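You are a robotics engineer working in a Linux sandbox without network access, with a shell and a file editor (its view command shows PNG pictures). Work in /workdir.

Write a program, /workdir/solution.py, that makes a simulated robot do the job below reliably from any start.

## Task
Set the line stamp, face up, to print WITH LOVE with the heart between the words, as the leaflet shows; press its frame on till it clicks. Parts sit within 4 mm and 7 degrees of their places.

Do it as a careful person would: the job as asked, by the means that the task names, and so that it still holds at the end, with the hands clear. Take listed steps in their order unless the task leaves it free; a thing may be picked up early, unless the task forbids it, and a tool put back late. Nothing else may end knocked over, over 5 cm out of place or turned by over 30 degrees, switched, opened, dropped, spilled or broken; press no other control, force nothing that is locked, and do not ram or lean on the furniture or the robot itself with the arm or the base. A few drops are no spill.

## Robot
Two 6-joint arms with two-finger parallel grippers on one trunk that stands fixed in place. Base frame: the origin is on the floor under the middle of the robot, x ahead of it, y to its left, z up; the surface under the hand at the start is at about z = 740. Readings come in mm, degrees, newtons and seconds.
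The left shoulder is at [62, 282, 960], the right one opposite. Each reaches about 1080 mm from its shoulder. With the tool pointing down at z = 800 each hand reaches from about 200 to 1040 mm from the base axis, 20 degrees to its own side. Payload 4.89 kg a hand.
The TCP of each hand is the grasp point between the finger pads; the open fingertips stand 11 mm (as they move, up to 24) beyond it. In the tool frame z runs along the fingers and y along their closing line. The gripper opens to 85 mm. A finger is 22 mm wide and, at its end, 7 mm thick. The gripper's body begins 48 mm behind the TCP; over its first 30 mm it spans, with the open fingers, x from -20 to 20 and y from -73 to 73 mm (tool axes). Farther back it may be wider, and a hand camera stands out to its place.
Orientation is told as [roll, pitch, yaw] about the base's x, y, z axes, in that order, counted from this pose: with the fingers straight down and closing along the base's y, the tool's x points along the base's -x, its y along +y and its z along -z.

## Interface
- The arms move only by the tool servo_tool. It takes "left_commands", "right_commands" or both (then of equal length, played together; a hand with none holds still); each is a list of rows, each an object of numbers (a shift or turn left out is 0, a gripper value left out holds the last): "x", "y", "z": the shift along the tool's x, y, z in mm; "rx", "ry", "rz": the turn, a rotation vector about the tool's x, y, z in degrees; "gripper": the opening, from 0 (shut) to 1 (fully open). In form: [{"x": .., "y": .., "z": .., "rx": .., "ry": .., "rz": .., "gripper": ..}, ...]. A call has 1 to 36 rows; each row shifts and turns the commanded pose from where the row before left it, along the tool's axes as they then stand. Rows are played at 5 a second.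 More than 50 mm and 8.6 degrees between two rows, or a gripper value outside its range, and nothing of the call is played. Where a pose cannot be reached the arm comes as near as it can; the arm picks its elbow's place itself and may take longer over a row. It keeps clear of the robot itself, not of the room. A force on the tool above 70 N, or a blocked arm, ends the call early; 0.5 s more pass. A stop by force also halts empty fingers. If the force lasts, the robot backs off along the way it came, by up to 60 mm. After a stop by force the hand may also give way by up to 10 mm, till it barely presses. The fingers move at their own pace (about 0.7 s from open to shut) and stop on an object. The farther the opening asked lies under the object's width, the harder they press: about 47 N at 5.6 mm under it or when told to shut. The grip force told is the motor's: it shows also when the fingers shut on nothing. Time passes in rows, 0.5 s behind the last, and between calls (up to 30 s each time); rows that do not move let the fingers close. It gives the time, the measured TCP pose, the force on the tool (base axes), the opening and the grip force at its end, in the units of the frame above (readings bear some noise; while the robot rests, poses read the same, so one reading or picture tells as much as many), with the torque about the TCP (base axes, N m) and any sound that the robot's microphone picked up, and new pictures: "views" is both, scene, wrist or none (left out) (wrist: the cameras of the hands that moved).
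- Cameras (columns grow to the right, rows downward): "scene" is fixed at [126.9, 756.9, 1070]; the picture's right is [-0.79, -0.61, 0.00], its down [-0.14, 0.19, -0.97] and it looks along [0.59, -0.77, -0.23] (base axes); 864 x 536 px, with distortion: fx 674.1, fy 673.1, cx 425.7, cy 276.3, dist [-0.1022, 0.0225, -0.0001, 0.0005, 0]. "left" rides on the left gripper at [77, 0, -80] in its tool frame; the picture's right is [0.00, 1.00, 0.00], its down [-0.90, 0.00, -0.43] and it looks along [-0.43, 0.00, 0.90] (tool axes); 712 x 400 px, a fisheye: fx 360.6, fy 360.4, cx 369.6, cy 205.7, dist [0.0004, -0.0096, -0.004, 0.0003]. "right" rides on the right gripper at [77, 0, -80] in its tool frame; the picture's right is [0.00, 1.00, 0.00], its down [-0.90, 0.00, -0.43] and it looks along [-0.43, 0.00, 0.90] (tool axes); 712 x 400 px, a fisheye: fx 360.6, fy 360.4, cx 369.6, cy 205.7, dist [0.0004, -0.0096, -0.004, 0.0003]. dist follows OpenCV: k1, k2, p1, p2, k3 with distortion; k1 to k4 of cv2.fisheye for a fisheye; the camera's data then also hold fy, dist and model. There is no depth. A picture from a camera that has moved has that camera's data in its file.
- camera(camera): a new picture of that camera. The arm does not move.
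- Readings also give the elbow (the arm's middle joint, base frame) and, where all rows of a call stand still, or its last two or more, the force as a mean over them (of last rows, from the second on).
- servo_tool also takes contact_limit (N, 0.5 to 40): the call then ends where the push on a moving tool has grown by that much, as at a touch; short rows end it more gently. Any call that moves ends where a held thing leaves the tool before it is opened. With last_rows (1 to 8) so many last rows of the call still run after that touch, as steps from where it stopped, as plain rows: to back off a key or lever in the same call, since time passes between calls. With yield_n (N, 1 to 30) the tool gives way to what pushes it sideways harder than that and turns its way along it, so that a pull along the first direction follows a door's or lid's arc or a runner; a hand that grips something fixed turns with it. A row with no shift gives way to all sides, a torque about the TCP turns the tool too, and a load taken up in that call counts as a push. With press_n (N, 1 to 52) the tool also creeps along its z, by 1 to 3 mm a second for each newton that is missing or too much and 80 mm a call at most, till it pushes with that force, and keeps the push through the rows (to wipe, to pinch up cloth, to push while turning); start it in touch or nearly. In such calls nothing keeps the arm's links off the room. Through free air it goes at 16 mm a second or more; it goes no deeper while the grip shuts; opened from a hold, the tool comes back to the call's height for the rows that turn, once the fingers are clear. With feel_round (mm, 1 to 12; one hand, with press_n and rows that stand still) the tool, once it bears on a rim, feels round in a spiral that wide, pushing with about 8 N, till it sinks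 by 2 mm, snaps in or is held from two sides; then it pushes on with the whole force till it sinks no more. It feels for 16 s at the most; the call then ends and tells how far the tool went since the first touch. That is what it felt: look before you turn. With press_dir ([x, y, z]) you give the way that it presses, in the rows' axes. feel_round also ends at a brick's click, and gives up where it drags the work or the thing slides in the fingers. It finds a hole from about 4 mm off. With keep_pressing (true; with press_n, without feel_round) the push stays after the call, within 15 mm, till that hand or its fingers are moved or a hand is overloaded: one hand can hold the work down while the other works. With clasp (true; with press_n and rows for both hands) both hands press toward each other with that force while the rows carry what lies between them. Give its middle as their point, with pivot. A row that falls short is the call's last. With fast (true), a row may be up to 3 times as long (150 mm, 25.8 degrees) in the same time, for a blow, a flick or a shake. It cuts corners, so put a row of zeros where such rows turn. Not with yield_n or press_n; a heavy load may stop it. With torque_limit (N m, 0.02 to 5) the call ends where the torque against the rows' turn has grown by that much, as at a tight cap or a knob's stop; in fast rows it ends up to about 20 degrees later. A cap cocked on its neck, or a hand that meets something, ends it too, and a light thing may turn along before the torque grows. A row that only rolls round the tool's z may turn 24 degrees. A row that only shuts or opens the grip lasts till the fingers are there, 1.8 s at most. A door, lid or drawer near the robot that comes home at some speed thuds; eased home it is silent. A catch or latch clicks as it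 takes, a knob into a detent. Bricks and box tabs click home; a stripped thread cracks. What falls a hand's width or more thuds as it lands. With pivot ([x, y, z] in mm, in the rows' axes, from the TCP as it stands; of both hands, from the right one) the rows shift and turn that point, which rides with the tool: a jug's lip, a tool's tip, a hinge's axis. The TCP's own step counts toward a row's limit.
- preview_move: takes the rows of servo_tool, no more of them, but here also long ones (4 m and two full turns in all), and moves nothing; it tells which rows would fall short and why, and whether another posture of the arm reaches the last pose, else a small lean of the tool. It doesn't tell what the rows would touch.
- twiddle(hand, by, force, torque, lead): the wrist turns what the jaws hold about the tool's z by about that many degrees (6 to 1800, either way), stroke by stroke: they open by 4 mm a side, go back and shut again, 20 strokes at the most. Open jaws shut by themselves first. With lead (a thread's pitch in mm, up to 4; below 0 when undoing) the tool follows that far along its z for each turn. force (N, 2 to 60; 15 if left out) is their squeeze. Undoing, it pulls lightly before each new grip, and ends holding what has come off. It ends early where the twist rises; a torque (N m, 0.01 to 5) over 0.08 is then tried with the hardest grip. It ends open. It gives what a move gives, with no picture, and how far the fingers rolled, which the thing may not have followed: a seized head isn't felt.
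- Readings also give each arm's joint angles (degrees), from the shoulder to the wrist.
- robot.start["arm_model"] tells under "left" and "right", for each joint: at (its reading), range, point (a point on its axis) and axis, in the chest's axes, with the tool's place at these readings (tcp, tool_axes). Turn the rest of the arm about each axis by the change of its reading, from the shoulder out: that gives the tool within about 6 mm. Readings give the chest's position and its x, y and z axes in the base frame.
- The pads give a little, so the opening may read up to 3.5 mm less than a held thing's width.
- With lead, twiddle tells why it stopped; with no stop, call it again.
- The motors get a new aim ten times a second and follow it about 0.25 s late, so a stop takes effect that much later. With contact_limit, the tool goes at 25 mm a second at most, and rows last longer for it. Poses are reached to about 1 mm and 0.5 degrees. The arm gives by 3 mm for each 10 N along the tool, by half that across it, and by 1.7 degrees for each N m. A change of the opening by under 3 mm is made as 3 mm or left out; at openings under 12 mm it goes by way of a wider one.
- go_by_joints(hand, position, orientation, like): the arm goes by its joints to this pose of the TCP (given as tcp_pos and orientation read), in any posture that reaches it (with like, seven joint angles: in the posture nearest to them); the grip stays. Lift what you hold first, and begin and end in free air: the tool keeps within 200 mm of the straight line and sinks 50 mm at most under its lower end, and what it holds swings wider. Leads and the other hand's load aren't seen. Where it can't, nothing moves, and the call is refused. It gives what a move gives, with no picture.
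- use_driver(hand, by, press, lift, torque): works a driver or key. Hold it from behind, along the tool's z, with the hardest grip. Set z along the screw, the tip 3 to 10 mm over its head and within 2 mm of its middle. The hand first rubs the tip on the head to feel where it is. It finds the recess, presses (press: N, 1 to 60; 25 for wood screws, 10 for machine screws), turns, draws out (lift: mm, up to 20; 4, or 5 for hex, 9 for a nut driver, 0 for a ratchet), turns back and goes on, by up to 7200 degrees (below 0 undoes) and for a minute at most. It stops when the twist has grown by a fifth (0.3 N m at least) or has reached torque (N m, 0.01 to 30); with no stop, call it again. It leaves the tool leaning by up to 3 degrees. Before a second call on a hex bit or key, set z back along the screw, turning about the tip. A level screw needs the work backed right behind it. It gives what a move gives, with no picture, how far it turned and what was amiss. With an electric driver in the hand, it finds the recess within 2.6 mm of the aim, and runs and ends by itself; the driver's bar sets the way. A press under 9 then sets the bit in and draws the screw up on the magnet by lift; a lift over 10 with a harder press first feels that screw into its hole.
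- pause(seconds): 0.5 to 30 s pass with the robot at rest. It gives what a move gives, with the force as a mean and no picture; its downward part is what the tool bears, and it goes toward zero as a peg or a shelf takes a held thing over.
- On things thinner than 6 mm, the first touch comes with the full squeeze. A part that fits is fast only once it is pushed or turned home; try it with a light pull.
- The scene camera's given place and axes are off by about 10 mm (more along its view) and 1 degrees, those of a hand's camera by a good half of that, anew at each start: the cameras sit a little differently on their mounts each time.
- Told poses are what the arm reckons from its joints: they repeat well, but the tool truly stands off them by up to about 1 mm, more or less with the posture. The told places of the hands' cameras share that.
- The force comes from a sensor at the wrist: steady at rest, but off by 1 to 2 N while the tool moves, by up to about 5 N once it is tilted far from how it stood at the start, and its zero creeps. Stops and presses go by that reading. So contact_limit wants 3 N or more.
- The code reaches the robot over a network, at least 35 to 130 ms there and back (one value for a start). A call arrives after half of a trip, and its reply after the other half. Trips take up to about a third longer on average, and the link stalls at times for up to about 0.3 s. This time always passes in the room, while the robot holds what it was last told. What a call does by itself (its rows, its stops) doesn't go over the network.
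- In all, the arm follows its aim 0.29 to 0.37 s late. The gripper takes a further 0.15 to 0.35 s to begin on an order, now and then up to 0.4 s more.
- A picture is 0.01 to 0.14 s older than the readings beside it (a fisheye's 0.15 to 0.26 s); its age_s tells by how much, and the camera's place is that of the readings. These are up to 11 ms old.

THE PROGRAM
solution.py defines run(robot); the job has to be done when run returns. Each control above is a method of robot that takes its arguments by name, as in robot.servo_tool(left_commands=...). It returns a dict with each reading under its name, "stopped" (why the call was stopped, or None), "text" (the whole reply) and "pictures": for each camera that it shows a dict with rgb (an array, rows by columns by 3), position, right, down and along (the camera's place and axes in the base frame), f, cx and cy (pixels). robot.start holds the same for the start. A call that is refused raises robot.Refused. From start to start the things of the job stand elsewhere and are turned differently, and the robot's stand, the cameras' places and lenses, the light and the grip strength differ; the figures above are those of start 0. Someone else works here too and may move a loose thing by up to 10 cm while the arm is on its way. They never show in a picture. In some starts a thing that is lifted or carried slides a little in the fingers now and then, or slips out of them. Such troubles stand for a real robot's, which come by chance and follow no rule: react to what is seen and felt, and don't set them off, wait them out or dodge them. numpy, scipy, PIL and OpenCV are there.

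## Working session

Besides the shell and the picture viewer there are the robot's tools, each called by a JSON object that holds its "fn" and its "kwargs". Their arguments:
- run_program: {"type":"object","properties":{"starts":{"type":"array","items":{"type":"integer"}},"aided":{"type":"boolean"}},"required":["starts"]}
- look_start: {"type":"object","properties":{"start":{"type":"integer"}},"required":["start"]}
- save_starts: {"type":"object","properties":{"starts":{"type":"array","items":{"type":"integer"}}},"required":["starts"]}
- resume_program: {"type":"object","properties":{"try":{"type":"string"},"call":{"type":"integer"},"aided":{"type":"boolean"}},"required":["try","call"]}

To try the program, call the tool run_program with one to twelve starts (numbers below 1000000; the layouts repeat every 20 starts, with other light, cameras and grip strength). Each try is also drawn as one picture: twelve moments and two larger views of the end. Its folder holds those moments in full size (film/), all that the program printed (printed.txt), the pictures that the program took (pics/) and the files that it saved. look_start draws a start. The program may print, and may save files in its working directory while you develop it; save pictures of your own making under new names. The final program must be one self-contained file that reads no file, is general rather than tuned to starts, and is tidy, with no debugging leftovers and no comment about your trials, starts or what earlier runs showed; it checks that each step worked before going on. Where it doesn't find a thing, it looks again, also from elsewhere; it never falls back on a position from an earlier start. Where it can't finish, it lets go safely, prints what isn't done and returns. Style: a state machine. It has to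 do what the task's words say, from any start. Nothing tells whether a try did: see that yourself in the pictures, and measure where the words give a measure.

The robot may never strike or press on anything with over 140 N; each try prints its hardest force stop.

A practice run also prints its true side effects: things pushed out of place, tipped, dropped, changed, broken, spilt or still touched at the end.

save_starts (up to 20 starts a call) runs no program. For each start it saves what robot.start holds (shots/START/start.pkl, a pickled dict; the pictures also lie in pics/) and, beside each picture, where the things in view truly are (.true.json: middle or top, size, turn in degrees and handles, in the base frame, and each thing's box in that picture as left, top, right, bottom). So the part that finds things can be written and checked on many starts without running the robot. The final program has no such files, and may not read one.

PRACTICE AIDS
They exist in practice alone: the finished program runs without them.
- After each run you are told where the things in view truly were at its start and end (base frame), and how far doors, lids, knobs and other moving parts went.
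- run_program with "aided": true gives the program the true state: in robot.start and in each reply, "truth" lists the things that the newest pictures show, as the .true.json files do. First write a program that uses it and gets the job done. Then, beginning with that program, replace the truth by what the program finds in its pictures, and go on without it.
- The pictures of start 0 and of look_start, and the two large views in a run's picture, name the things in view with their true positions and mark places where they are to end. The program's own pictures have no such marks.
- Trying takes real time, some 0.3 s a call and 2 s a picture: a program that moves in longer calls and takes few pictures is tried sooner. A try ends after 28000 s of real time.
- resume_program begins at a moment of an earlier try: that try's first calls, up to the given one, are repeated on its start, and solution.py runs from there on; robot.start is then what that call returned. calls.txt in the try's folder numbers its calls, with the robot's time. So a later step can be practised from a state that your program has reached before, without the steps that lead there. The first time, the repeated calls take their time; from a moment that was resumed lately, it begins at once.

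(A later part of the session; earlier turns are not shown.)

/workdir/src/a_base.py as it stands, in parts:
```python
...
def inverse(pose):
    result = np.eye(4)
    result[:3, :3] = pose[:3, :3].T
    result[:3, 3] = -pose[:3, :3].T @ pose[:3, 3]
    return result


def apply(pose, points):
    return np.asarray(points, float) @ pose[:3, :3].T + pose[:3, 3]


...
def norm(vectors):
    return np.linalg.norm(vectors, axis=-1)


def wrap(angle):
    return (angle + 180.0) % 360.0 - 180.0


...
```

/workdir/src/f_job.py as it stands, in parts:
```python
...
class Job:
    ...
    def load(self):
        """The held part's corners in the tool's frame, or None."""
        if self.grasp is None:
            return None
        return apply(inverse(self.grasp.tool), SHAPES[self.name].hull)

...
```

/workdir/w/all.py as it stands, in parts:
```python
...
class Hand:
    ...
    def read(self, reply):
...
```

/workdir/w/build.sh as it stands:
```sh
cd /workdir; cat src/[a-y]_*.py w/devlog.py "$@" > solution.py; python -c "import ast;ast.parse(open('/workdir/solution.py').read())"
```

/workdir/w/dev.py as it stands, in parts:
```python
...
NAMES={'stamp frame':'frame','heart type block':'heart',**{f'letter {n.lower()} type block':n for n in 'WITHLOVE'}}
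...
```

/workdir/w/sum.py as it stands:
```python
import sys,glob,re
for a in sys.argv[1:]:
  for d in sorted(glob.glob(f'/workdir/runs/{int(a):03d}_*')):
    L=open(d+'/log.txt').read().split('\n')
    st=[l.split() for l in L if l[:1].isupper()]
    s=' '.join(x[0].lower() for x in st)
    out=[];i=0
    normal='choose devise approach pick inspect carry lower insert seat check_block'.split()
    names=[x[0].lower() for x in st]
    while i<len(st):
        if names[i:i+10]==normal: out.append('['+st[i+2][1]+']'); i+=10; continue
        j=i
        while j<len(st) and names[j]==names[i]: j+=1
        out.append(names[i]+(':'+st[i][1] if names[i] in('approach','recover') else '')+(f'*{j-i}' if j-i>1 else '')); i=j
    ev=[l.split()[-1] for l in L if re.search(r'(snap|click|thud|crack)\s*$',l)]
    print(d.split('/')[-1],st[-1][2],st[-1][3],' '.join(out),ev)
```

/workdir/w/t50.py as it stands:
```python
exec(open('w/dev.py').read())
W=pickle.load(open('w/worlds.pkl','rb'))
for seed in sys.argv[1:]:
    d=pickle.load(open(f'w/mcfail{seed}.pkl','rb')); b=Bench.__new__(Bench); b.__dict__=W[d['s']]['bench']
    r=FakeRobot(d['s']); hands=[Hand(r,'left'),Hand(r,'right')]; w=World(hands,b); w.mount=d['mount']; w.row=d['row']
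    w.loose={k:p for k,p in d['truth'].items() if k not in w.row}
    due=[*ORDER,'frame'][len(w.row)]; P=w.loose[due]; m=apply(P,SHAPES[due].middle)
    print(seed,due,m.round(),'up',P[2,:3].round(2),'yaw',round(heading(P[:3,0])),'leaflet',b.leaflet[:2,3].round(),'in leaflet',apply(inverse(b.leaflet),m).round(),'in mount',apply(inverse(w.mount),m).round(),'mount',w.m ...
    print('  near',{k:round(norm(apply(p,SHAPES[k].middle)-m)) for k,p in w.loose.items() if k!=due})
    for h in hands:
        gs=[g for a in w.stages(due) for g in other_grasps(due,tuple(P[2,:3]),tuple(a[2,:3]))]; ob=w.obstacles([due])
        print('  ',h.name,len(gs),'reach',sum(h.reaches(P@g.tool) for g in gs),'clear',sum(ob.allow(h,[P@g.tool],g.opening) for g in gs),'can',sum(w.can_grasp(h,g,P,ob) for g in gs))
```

```bash
cd /workdir && cat w/mc0.txt w/mc1.txt | cut -c1-200; python w/t50.py $(ls w/mcfail* | sed 's/[^0-9]//g')
```

```text
2030 done {'slip': 10, 'regrasp': 7, 'far:recover': 1, 'far:check_block': 1} 11s
2038 done {'slip': 11, 'regrasp': 8, 'noroute:approach': 2} 8s
2048 done {'noroute:approach': 1, 'noroute:identify': 1, 'regrasp': 3, 'slip': 2} 3s
2056 done {'regrasp': 15, 'slip': 18} 17s
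Not done (no way to grasp O). Still to be set: O, V, E, frame.
2069 FAILED {'slip': 1, 'regrasp': 2} 2s
2116 done {'slip': 12, 'regrasp': 16} 11s
2150 done {'slip': 4, 'regrasp': 2, 'far:check_block': 1} 2s
2167 done {'slip': 16, 'regrasp': 17} 19s
2190 done {'slip': 14, 'regrasp': 16, 'far:check_block': 1} 15s
1110 done {'slip': 11, 'regrasp': 8, 'far:recover': 1} 8s
1130 done {'slip': 4, 'regrasp': 6, 'far:recover': 2, 'far:check_block': 1} 5s
1150 done {'regrasp': 4, 'slip': 7, 'far:check_block': 1} 6s
Not done (fetching heart: no success in 20 tries). Still to be set: heart, L, O, V, E, frame.
1172 FAILED {'slip': 14, 'regrasp': 8} 11s
Not done (no way to grasp E). Still to be set: E, frame.
1185 FAILED {'slip': 12, 'regrasp': 5} 9s
1188 done {'slip': 13, 'regrasp': 9, 'far:recover': 1} 11s
1190 done {'slip': 8, 'regrasp': 8, 'far:check_block': 1} 9s
Not done (no way to grasp V). Still to be set: V, E, frame.
1195 FAILED {} 2s
1210 done {'far:check_block': 1} 0s
1214 done {'regrasp': 4, 'slip': 3, 'noroute:identify': 1} 4s
1227 done {'slip': 9, 'far:recover': 1, 'regrasp': 10} 11s
1230 done {'regrasp': 4, 'slip': 5, 'far:check_block': 1} 4s
1250 done {'regrasp': 9, 'slip': 10, 'far:check_block': 1, 'far:recover': 1} 11s
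1172 heart [ 789. -149.  753.] up [ 0.  0. -1.] yaw 153 leaflet [898.   1.] in leaflet [-114. -146.   13.] in mount [  43. -120.   13.] mount [743. -30.] 1 mat [835. -50.]
  near {'frame': 222, 'E': 438, 'L': 357, 'O': 335, 'V': 461}
   left 1490 reach 540 clear 408 can 400
   right 1490 reach 1002 clear 864 can 812
1185 E [ 696. -155.  753.] up [ 0.  0. -1.] yaw -2 leaflet [ 778. -114.] in leaflet [-80. -45.  13.] in mount [-38. -33.  13.] mount [ 664. -117.] 89 mat [ 735. -100.]
  near {'frame': 256}
   left 1170 reach 584 clear 0 can 0
   right 1170 reach 1098 clear 0 can 0
1195 V [911. 166. 751.] up [0. 0. 1.] yaw -21 leaflet [718. -96.] in leaflet [203. 255.  11.] in mount [ 374. -198.   11.] mount [570. -84.] 64 mat [688. -50.]
  near {'frame': 590, 'E': 319}
   left 3732 reach 2708 clear 0 can 0
   right 3732 reach 524 clear 0 can 0
2069 O [952. 124. 751.] up [0. 0. 1.] yaw -105 leaflet [ 880. -115.] in leaflet [ 55. 243.  11.] in mount [ 146. -182.   11.] mount [768. -20.] 89 mat [835. -50.]
  near {'frame': 522, 'E': 304, 'V': 316}
   left 3672 reach 568 clear 0 can 0
   right 3672 reach 0 clear 0 can 0
```

```bash
cd /workdir && cat > w/moved.py <<'E'
exec(open('w/dev.py').read())
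import os
INV={v:k for k,v in NAMES.items()}
for d in sorted(glob.glob('runs/0[123]*')):
    if not os.path.exists(d+'/log.txt'): continue
    L=open(d+'/log.txt').read()
    if 'DROP' in L or 'STAGED' in L or '27' in d[-2:] and '031' in d or '034_start35' in d: continue
    D=[pickle.load(open(f,'rb')) for f in sorted(glob.glob(d+'/v*.pkl'))]
    for a,b in zip(D,D[1:]):
        if not b.get('world'): continue
        for k,t in b['truth'].items():
            o=a['truth'].get(k)
            if not o or k not in NAMES and k!='stamp mount': continue
            s=norm(np.array(t['centre'])-o['centre'])
            if s>15 and b['state'] in('approach','survey','carry') and a['state'] not in('inspect','lower','carry') and b['grasp'] is None and abs(t['centre'][2]-o['centre'][2])<8 and t['centre'][2]<762 and o['tilt']==t['tilt']:
                B=b['world']['bench']; c=np.array(t['centre'])
                others=min(norm(np.array(x['centre'])[:2]-c[:2]) for n,x in b['truth'].items() if n!=k and n in NAMES)
                print(d[5:],k[:12],b['state'],b['part'],'by %.0f'%s,'turn %.0f'%wrap(t['yaw']-o['yaw']),'leaflet',apply(inverse(B['leaflet']),c)[:2].round(),'mat',apply(inverse(B['mat']),c)[:2].round(),'mount',apply(inverse(b['world']['mount']),c)[:2].round(),'other %.0f'%others)
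E
python w/moved.py; cat w/mc0.txt w/mc1.txt | grep -c FAILED; tail -n2 w/mc0.txt w/mc1.txt
```

```text
014_start2 letter e typ approach E by 79 turn 8 leaflet [-231.  373.] mat [-164.  336.] mount [-245.  270.] other 332
018_start3 letter e typ approach E by 71 turn -2 leaflet [-143.  417.] mat [-99. 388.] mount [-370.  -45.] other 321
020_start11 letter l typ approach H by 92 turn 0 leaflet [-115.  256.] mat [-88. 211.] mount [-180.  112.] other 112
031_start24 letter w typ approach W by 39 turn 1 leaflet [-145.  350.] mat [-118.  275.] mount [ 86. 204.] other 44
031_start26 letter o typ approach O by 50 turn -3 leaflet [-316.  490.] mat [-248.  434.] mount [-262.  450.] other 161
032_start27 letter w typ approach W by 78 turn 1 leaflet [-282. -212.] mat [-232. -196.] mount [-187.  143.] other 157
033_start27 letter v typ approach V by 65 turn -3 leaflet [-322.  422.] mat [-206.  438.] mount [407. 345.] other 180
034_start32 letter t typ approach T by 95 turn -11 leaflet [-29.  54.] mat [ 32. 104.] mount [125.  83.] other 102
035_start42 letter e typ approach L by 88 turn -6 leaflet [-104.  329.] mat [-38. 296.] mount [-107.  302.] other 78
5
==> w/mc0.txt <==
Not done (no way to grasp I). Still to be set: I, T, H, heart, L, O, V, E, frame.
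2201 FAILED {'slip': 2, 'regrasp': 1} 3s

==> w/mc1.txt <==
1230 done {'regrasp': 4, 'slip': 5, 'far:check_block': 1} 4s
1250 done {'regrasp': 9, 'slip': 10, 'far:check_block': 1, 'far:recover': 1} 11s
```

```bash
cd /workdir && pkill -f w/mc.py; python w/t50.py 2201; rm -rf runs/900_start50; awk 'length>100' src/*.py; mkdir -p w/bak7 && cp src/* w/bak7/; sh w/build.sh
```

```text
2201 I [758. -47. 746.] up [-1.  0.  0.] yaw 145 leaflet [810.  15.] in leaflet [-52. -62.   6.] in mount [-10.  38.   6.] mount [720. -58.] -88 mat [738. -50.]
  near {'frame': 333, 'heart': 131, 'E': 289, 'L': 253, 'H': 478, 'V': 239, 'T': 185, 'O': 439}
   left 758 reach 596 clear 0 can 0
   right 758 reach 642 clear 0 can 0
```

{"fn": "run_program", "kwargs": {"starts": [54,55,56,57,58,59], "aided": true}}

```text
start 54: the program ran to its end; ended at 774 s after 464 calls; force stops 0; side effects: none; picture: runs/040_start54/film.png
truly, at the start (base frame, mm): stamp mount middle [677.0, -33.0, 752.0], turned -19.0 degrees; letter w type block middle [669.0, 238.0, 758.0], turned -54.0 degrees; letter i type block middle [773.0, 210.0, 746.0], turned -15.0 degrees; letter t type block middle [869.0, 304.0, 752.0], turned -152.0 degrees; letter h type block middle [865.0, 348.0, 752.0], turned -112.0 degrees; heart type block middle [596.0, -210.0, 752.0], turned 136.0 degrees; letter l type block middle [645.0, 179.0, 758.0], turned 90.0 degrees; letter o type block middle [548.0, 5.0, 752.0], turned -127.0 degrees; letter v type block middle [754.0, 66.0, 752.0], turned -83.0 degrees; letter e type block middle [627.0, 281.0, 758.0], turned -61.0 degrees; stamp frame middle [686.0, -368.0, 757.0], turned -92.0 degrees; type board middle [645.0, 247.0, 743.0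], turned -90.0 degrees; frame rest middle [686.0, -368.0, 746.0], turned -92.0 degrees
truly, at the end (base frame, mm): stamp mount middle [684.0, -35.0, 752.0], turned -19.0 degrees; letter w type block middle [747.0, -57.0, 767.0], turned -19.0 degrees; letter i type block middle [730.0, -52.0, 767.0], turned -19.0 degrees; letter t type block middle [717.0, -47.0, 767.0], turned -19.0 degrees; letter h type block middle [701.0, -42.0, 767.0], turned 161.0 degrees; heart type block middle [683.0, -35.0, 767.0], turned -19.0 degrees; letter l type block middle [667.0, -30.0, 767.0], turned -19.0 degrees; letter o type block middle [652.0, -24.0, 767.0], turned 161.0 degrees; letter v type block middle [635.0, -18.0, 767.0], turned -19.0 degrees; letter e type block middle [619.0, -13.0, 767.0], turned -19.0 degrees; stamp frame middle [684.0, -35.0, 763.0], turned -19.0 degrees; front panel middle [583.0, -758.0, 779.0], turned 90.0 degrees; end wall middle [675.0, -727.0, 783.0], turned -90.0 degrees; pen divider middle [675.0, -771.0, 779.0], turned -90.0 degrees; panel rack middle [638.0, -837.0, 746.0], turned -90.0 degrees; frame rest middle [686.0, -368.0, 746.0], turned -92.0 degrees
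The stamp is set and its frame has clicked on.

start 55: the program ran to its end; ended at 551 s after 345 calls; force stops 0; side effects: none; picture: runs/040_start55/film.png
truly, at the start (base frame, mm): stamp mount middle [574.0, -77.0, 752.0], turned 64.0 degrees; letter w type block middle [566.0, 281.0, 758.0], turned 59.0 degrees; letter i type block middle [611.0, 173.0, 758.0], turned 148.0 degrees; letter t type block middle [760.0, 283.0, 752.0], turned -110.0 degrees; letter h type block middle [737.0, 168.0, 752.0], turned 67.0 degrees; heart type block middle [544.0, 107.0, 752.0], turned -68.0 degrees; letter l type block middle [610.0, 232.0, 758.0], turned -176.0 degrees; letter o type block middle [452.0, 380.0, 752.0], turned 0.0 degrees; letter v type block middle [844.0, 231.0, 752.0], turned -74.0 degrees; letter e type block middle [620.0, 289.0, 758.0], turned 8.0 degrees; stamp frame middle [594.0, -331.0, 757.0], turned -66.0 degrees; type board middle [591.0, 257.0, 743.0], turned -91.0 degrees; frame rest middle [594.0, -331.0, 746.0], turned -66.0 degrees; line stamp leaflet middle [813.0, -92.0, 873.0], turned -88.0 degrees
truly, at the end (base frame, mm): stamp mount middle [576.0, -72.0, 752.0], turned 63.0 degrees; letter w type block middle [606.0, -12.0, 767.0], turned 63.0 degrees; letter i type block middle [598.0, -27.0, 767.0], turned -117.0 degrees; letter t type block middle [592.0, -40.0, 767.0], turned 63.0 degrees; letter h type block middle [584.0, -55.0, 767.0], turned -117.0 degrees; heart type block middle [576.0, -72.0, 767.0], turned 63.0 degrees; letter l type block middle [568.0, -87.0, 767.0], turned 63.0 degrees; letter o type block middle [561.0, -102.0, 767.0], turned 63.0 degrees; letter v type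 block middle [553.0, -118.0, 767.0], turned 63.0 degrees; letter e type block middle [545.0, -133.0, 767.0], turned 63.0 degrees; stamp frame middle [576.0, -72.0, 763.0], turned -117.0 degrees; front panel middle [533.0, -758.0, 779.0], turned 90.0 degrees; end wall middle [625.0, -727.0, 783.0], turned -90.0 degrees; pen divider middle [625.0, -771.0, 779.0], turned -90.0 degrees; panel rack middle [588.0, -837.0, 746.0], turned -90.0 degrees; frame rest middle [594.0, -331.0, 746.0], turned -66.0 degrees
The stamp is set and its frame has clicked on.

start 56: the program ran to its end; ended at 676 s after 414 calls; force stops 0; side effects: none; picture: runs/040_start56/film.png
truly, at the start (base frame, mm): stamp mount middle [727.0, -133.0, 752.0], turned 17.0 degrees; letter w type block middle [735.0, 91.0, 758.0], turned 7.0 degrees; letter i type block middle [583.0, 140.0, 752.0], turned 33.0 degrees; letter t type block middle [915.0, 87.0, 752.0], turned 58.0 degrees; letter h type block middle [792.0, 278.0, 749.0], turned 121.0 degrees; heart type block middle [791.0, -244.0, 752.0], turned 117.0 degrees; letter l type block middle [731.0, 206.0, 758.0], turned 77.0 degrees; letter o type block middle [624.0, 239.0, 755.0], turned 114.0 degrees; letter v type block middle [1012.0, 156.0, 752.0], turned 23.0 degrees; letter e type block middle [801.0, 179.0, 758.0], turned -102.0 degrees; stamp frame middle [737.0, -486.0, 757.0], turned -61.0 degrees; type board middle [745.0, 147.0, 743.0], turned -90.0 degrees; frame rest middle [737.0, -486.0, 746.0], turned -61.0 degrees; line stamp leaflet middle [986.0, -198.0, 873.0], turned -90.0 degrees
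truly, at the end (base frame, mm): stamp mount middle [735.0, -130.0, 752.0], turned 17.0 degrees; letter w type block middle [799.0, -111.0, 767.0], turned 17.0 degrees; letter i type block middle [783.0, -116.0, 767.0], turned 17.0 degrees; letter t type block middle [769.0, -120.0, 767.0], turned 17.0 degrees; letter h type block middle [753.0, -125.0, 767.0], turned 17.0 degrees; heart type block middle [735.0, -130.0, 767.0], turned 17.0 degrees; letter l type block middle [719.0, -135.0, 767.0], turned 17.0 degrees; letter o type block middle [703.0, -140.0, 767.0], turned -163.0 degrees; letter v type block middle [686.0, -145.0, 767.0], turned 17.0 degrees; letter e type block middle [669.0, -150.0, 767.0], turned 17.0 degrees; stamp frame middle [735.0, -130.0, 763.0], turned 17.0 degrees; frame rest middle [737.0, -486.0, 746.0], turned -61.0 degrees; front panel middle [683.0, -858.0, 779.0], turned 90.0 degrees
The stamp is set and its frame has clicked on.

start 57: the program ran to its end; ended at 541 s after 347 calls; force stops 0; side effects: none; picture: runs/040_start57/film.png
truly, at the start (base frame, mm): stamp mount middle [719.0, -78.0, 752.0], turned -93.0 degrees; letter w type block middle [691.0, 173.0, 758.0], turned -171.0 degrees; letter i type block middle [715.0, 54.0, 752.0], turned -47.0 degrees; letter t type block middle [836.0, 235.0, 752.0], turned -16.0 degrees; letter h type block middle [839.0, 159.0, 752.0], turned 80.0 degrees; heart type block middle [817.0, 48.0, 752.0], turned 16.0 degrees; letter l type block middle [733.0, 209.0, 758.0], turned -91.0 degrees; letter o type block middle [612.0, 95.0, 758.0], turned 80.0 degrees; letter v type block middle [796.0, -156.0, 752.0], turned -49.0 degrees; letter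 e type block middle [641.0, 255.0, 758.0], turned -2.0 degrees; stamp frame middle [703.0, -447.0, 757.0], turned -94.0 degrees; type board middle [693.0, 200.0, 743.0], turned -91.0 degrees; frame rest middle [703.0, -447.0, 746.0], turned -94.0 degrees; line stamp leaflet middle [957.0, -108.0, 873.0], turned -89.0 degrees
truly, at the end (base frame, mm): stamp mount middle [720.0, -70.0, 752.0], turned -93.0 degrees; letter w type block middle [723.0, -4.0, 767.0], turned 87.0 degrees; letter i type block middle [722.0, -21.0, 767.0], turned 87.0 degrees; letter t type block middle [722.0, -35.0, 767.0], turned 87.0 degrees; letter h type block middle [721.0, -52.0, 767.0], turned 87.0 degrees; heart type block middle [720.0, -71.0, 767.0], turned 87.0 degrees; letter l type block middle [719.0, -88.0, 767.0], turned 87.0 degrees; letter o type block middle [718.0, -104.0, 767.0], turned -93.0 degrees; letter v type block middle [717.0, -122.0, 767.0], turned 87.0 degrees; letter e type block middle [716.0, -139.0, 767.0], turned 87.0 degrees; stamp frame middle [720.0, -70.0, 763.0], turned 87.0 degrees; front panel middle [633.0, -808.0, 779.0], turned 90.0 degrees; end wall middle [725.0, -777.0, 783.0], turned -90.0 degrees; frame rest middle [703.0, -447.0, 746.0], turned -94.0 degrees; pen divider middle [725.0, -821.0, 779.0], turned -90.0 degrees
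The stamp is set and its frame has clicked on.

start 58: the program ran to its end; ended at 626 s after 413 calls; force stops 0; side effects: none; picture: runs/040_start58/film.png
truly, at the start (base frame, mm): stamp mount middle [637.0, 10.0, 752.0], turned 142.0 degrees; letter w type block middle [615.0, 322.0, 758.0], turned 135.0 degrees; letter i type block middle [617.0, 434.0, 752.0], turned 167.0 degrees; letter t type block middle [458.0, 50.0, 752.0], turned -93.0 degrees; letter h type block middle [580.0, 144.0, 752.0], turned 79.0 degrees; heart type block middle [521.0, 107.0, 752.0], turned 103.0 degrees; letter l type block middle [596.0, 279.0, 758.0], turned 51.0 degrees; letter o type block middle [652.0, 144.0, 752.0], turned -137.0 degrees; letter v type block middle [440.0, 443.0, 752.0], turned 91.0 degrees; letter e type block middle [609.0, 367.0, 758.0], turned -90.0 degrees; stamp frame middle [637.0, -286.0, 757.0], turned -94.0 degrees; type board middle [609.0, 299.0, 743.0], turned -90.0 degrees; frame rest middle [637.0, -286.0, 746.0], turned -94.0 degrees; line stamp leaflet middle [862.0, -27.0, 873.0], turned -91.0 degrees
truly, at the end (base frame, mm): stamp mount middle [647.0, 8.0, 752.0], turned 141.0 degrees; letter w type block middle [698.0, -34.0, 767.0], turned -39.0 degrees; letter i type block middle [685.0, -23.0, 767.0], turned 141.0 degrees; letter t type block middle [674.0, -14.0, 767.0], turned -39.0 degrees; letter h type block middle [661.0, -4.0, 767.0], turned 141.0 degrees; heart type block middle [646.0, 8.0, 767.0], turned -39.0 degrees; letter l type block middle [633.0, 19.0, 767.0], turned -39.0 degrees; letter o type block middle [620.0, 30.0, 767.0], turned 141.0 degrees; letter v type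 block middle [606.0, 41.0, 767.0], turned -39.0 degrees; letter e type block middle [594.0, 51.0, 767.0], turned -39.0 degrees; stamp frame middle [647.0, 8.0, 763.0], turned 141.0 degrees; front panel middle [533.0, -708.0, 779.0], turned 90.0 degrees; end wall middle [625.0, -677.0, 783.0], turned -90.0 degrees; pen divider middle [625.0, -721.0, 779.0], turned -90.0 degrees; panel rack middle [588.0, -787.0, 746.0], turned -90.0 degrees; type board middle [609.0, 299.0, 743.0], turned -90.0 degrees
The stamp is set and its frame has clicked on.

start 59: the program ran to its end; ended at 499 s after 347 calls; force stops 0; side effects: none; picture: runs/040_start59/film.png
truly, at the start (base frame, mm): stamp mount middle [599.0, -80.0, 752.0], turned 14.0 degrees; letter w type block middle [585.0, 195.0, 758.0], turned -164.0 degrees; letter i type block middle [481.0, 68.0, 752.0], turned 80.0 degrees; letter t type block middle [508.0, 35.0, 752.0], turned 79.0 degrees; letter h type block middle [697.0, 62.0, 752.0], turned 159.0 degrees; heart type block middle [759.0, 334.0, 752.0], turned 53.0 degrees; letter l type block middle [612.0, 150.0, 758.0], turned 92.0 degrees; letter o type block middle [603.0, -5.0, 752.0], turned 170.0 degrees; letter v type block middle [554.0, 309.0, 758.0], turned -172.0 degrees; letter e type block middle [595.0, 260.0, 758.0], turned -28.0 degrees; stamp frame middle [593.0, -416.0, 757.0], turned -99.0 degrees; type board middle [610.0, 218.0, 743.0], turned -88.0 degrees; frame rest middle [593.0, -416.0, 746.0], turned -99.0 degrees; line stamp leaflet middle [852.0, -90.0, 873.0], turned -89.0 degrees
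truly, at the end (base frame, mm): stamp mount middle [609.0, -78.0, 752.0], turned 14.0 degrees; letter w type block middle [673.0, -61.0, 767.0], turned 14.0 degrees; letter i type block middle [656.0, -65.0, 767.0], turned -166.0 degrees; letter t type block middle [643.0, -69.0, 767.0], turned 14.0 degrees; letter h type block middle [626.0, -73.0, 767.0], turned -166.0 degrees; heart type block middle [608.0, -78.0, 767.0], turned 14.0 degrees; letter l type block middle [591.0, -82.0, 767.0], turned 14.0 degrees; letter o type block middle [575.0, -86.0, 767.0], turned -166.0 degrees; letter v type block middle [558.0, -90.0, 767.0], turned 14.0 degrees; letter e type block middle [541.0, -95.0, 767.0], turned 14.0 degrees; stamp frame middle [609.0, -78.0, 763.0], turned 14.0 degrees; front panel middle [533.0, -808.0, 779.0], turned 90.0 degrees; end wall middle [625.0, -777.0, 783.0], turned -90.0 degrees; frame rest middle [593.0, -416.0, 746.0], turned -99.0 degrees; pen divider middle [625.0, -821.0, 779.0], turned -90.0 degrees; panel rack middle [588.0, -887.0, 746.0], turned -90.0 degrees
The stamp is set and its frame has clicked on.
```

```bash
cd /workdir && python w/sum.py 40 | cut -c1-1000
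```

```text
040_start54 t=769 cpu=128 survey identify*10 puzzle*2 [W] choose devise approach:I pick inspect put_down identify*2 puzzle [I] choose devise approach:T pick inspect put_down identify*2 puzzle [T] [H] [heart] [L] [O] [V] [E] choose check_row devise approach:frame pick inspect carry recover:frame identify puzzle choose survey identify puzzle choose check_row devise approach:frame pick inspect recover:frame identify puzzle choose survey identify puzzle choose check_row devise approach:frame pick inspect carry lower fit_frame press finish wind_up ['snap']
040_start55 t=546 cpu=55 survey identify*10 puzzle [W] [I] [T] [H] [heart] [L] [O] [V] [E] choose check_row devise approach:frame pick inspect carry lower fit_frame press finish wind_up ['snap']
040_start56 t=671 cpu=85 survey identify*10 puzzle*3 [W] choose devise approach:I pick inspect carry lower insert lower insert seat check_block choose devise approach:T pick inspect put_down identify*2 puzzle [T] choose devise approach:H pick inspect put_down identify*2 puzzle [H] [heart] [L] [O] choose devise approach:V pick inspect put_down identify*2 puzzle [V] [E] choose check_row devise approach:frame pick inspect carry lower fit_frame press finish wind_up ['snap']
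040_start57 t=536 cpu=56 survey identify*10 puzzle [W] [I] [T] [H] [heart] [L] [O] [V] [E] choose check_row devise approach:frame pick inspect carry lower fit_frame press finish wind_up ['snap']
040_start58 t=621 cpu=95 survey identify*10 puzzle*2 [W] [I] [T] [H] [heart] [L] [O] [V] choose devise approach:E pick inspect carry recover:E identify*2 puzzle*2 choose survey identify*2 puzzle*2 choose devise approach:E pick inspect put_down identify*2 puzzle [E] choose check_row devise approach:frame pick inspect carry lower fit_frame press finish wind_up ['snap']
040_start59 t=495 cpu=53 survey identify*10 puzzle [W] [I] [T] [H] [heart] [L] [O] [V] [E] choose check_row devise approach:frame pick inspect carry lower fit_frame press finish wind_up ['snap']
```

```bash
cd /workdir; ls; ls src; cat src/[a-y]_*.py > solution.py; wc -l solution.py; python -m py_compile solution.py && echo ok; grep -n "devlog\|open(\|print(" solution.py
```

```text
pics
runs
shots
solution.py
src
start0
w
a_base.py
b_view.py
c_find.py
d_hand.py
e_plan.py
f_job.py
1938 solution.py
ok
1450:            print(f"Not done ({reason}). Still to be set: {', '.join([*left, 'frame'])}.")
1933:        print("The stamp is set and its frame has clicked on.")
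```

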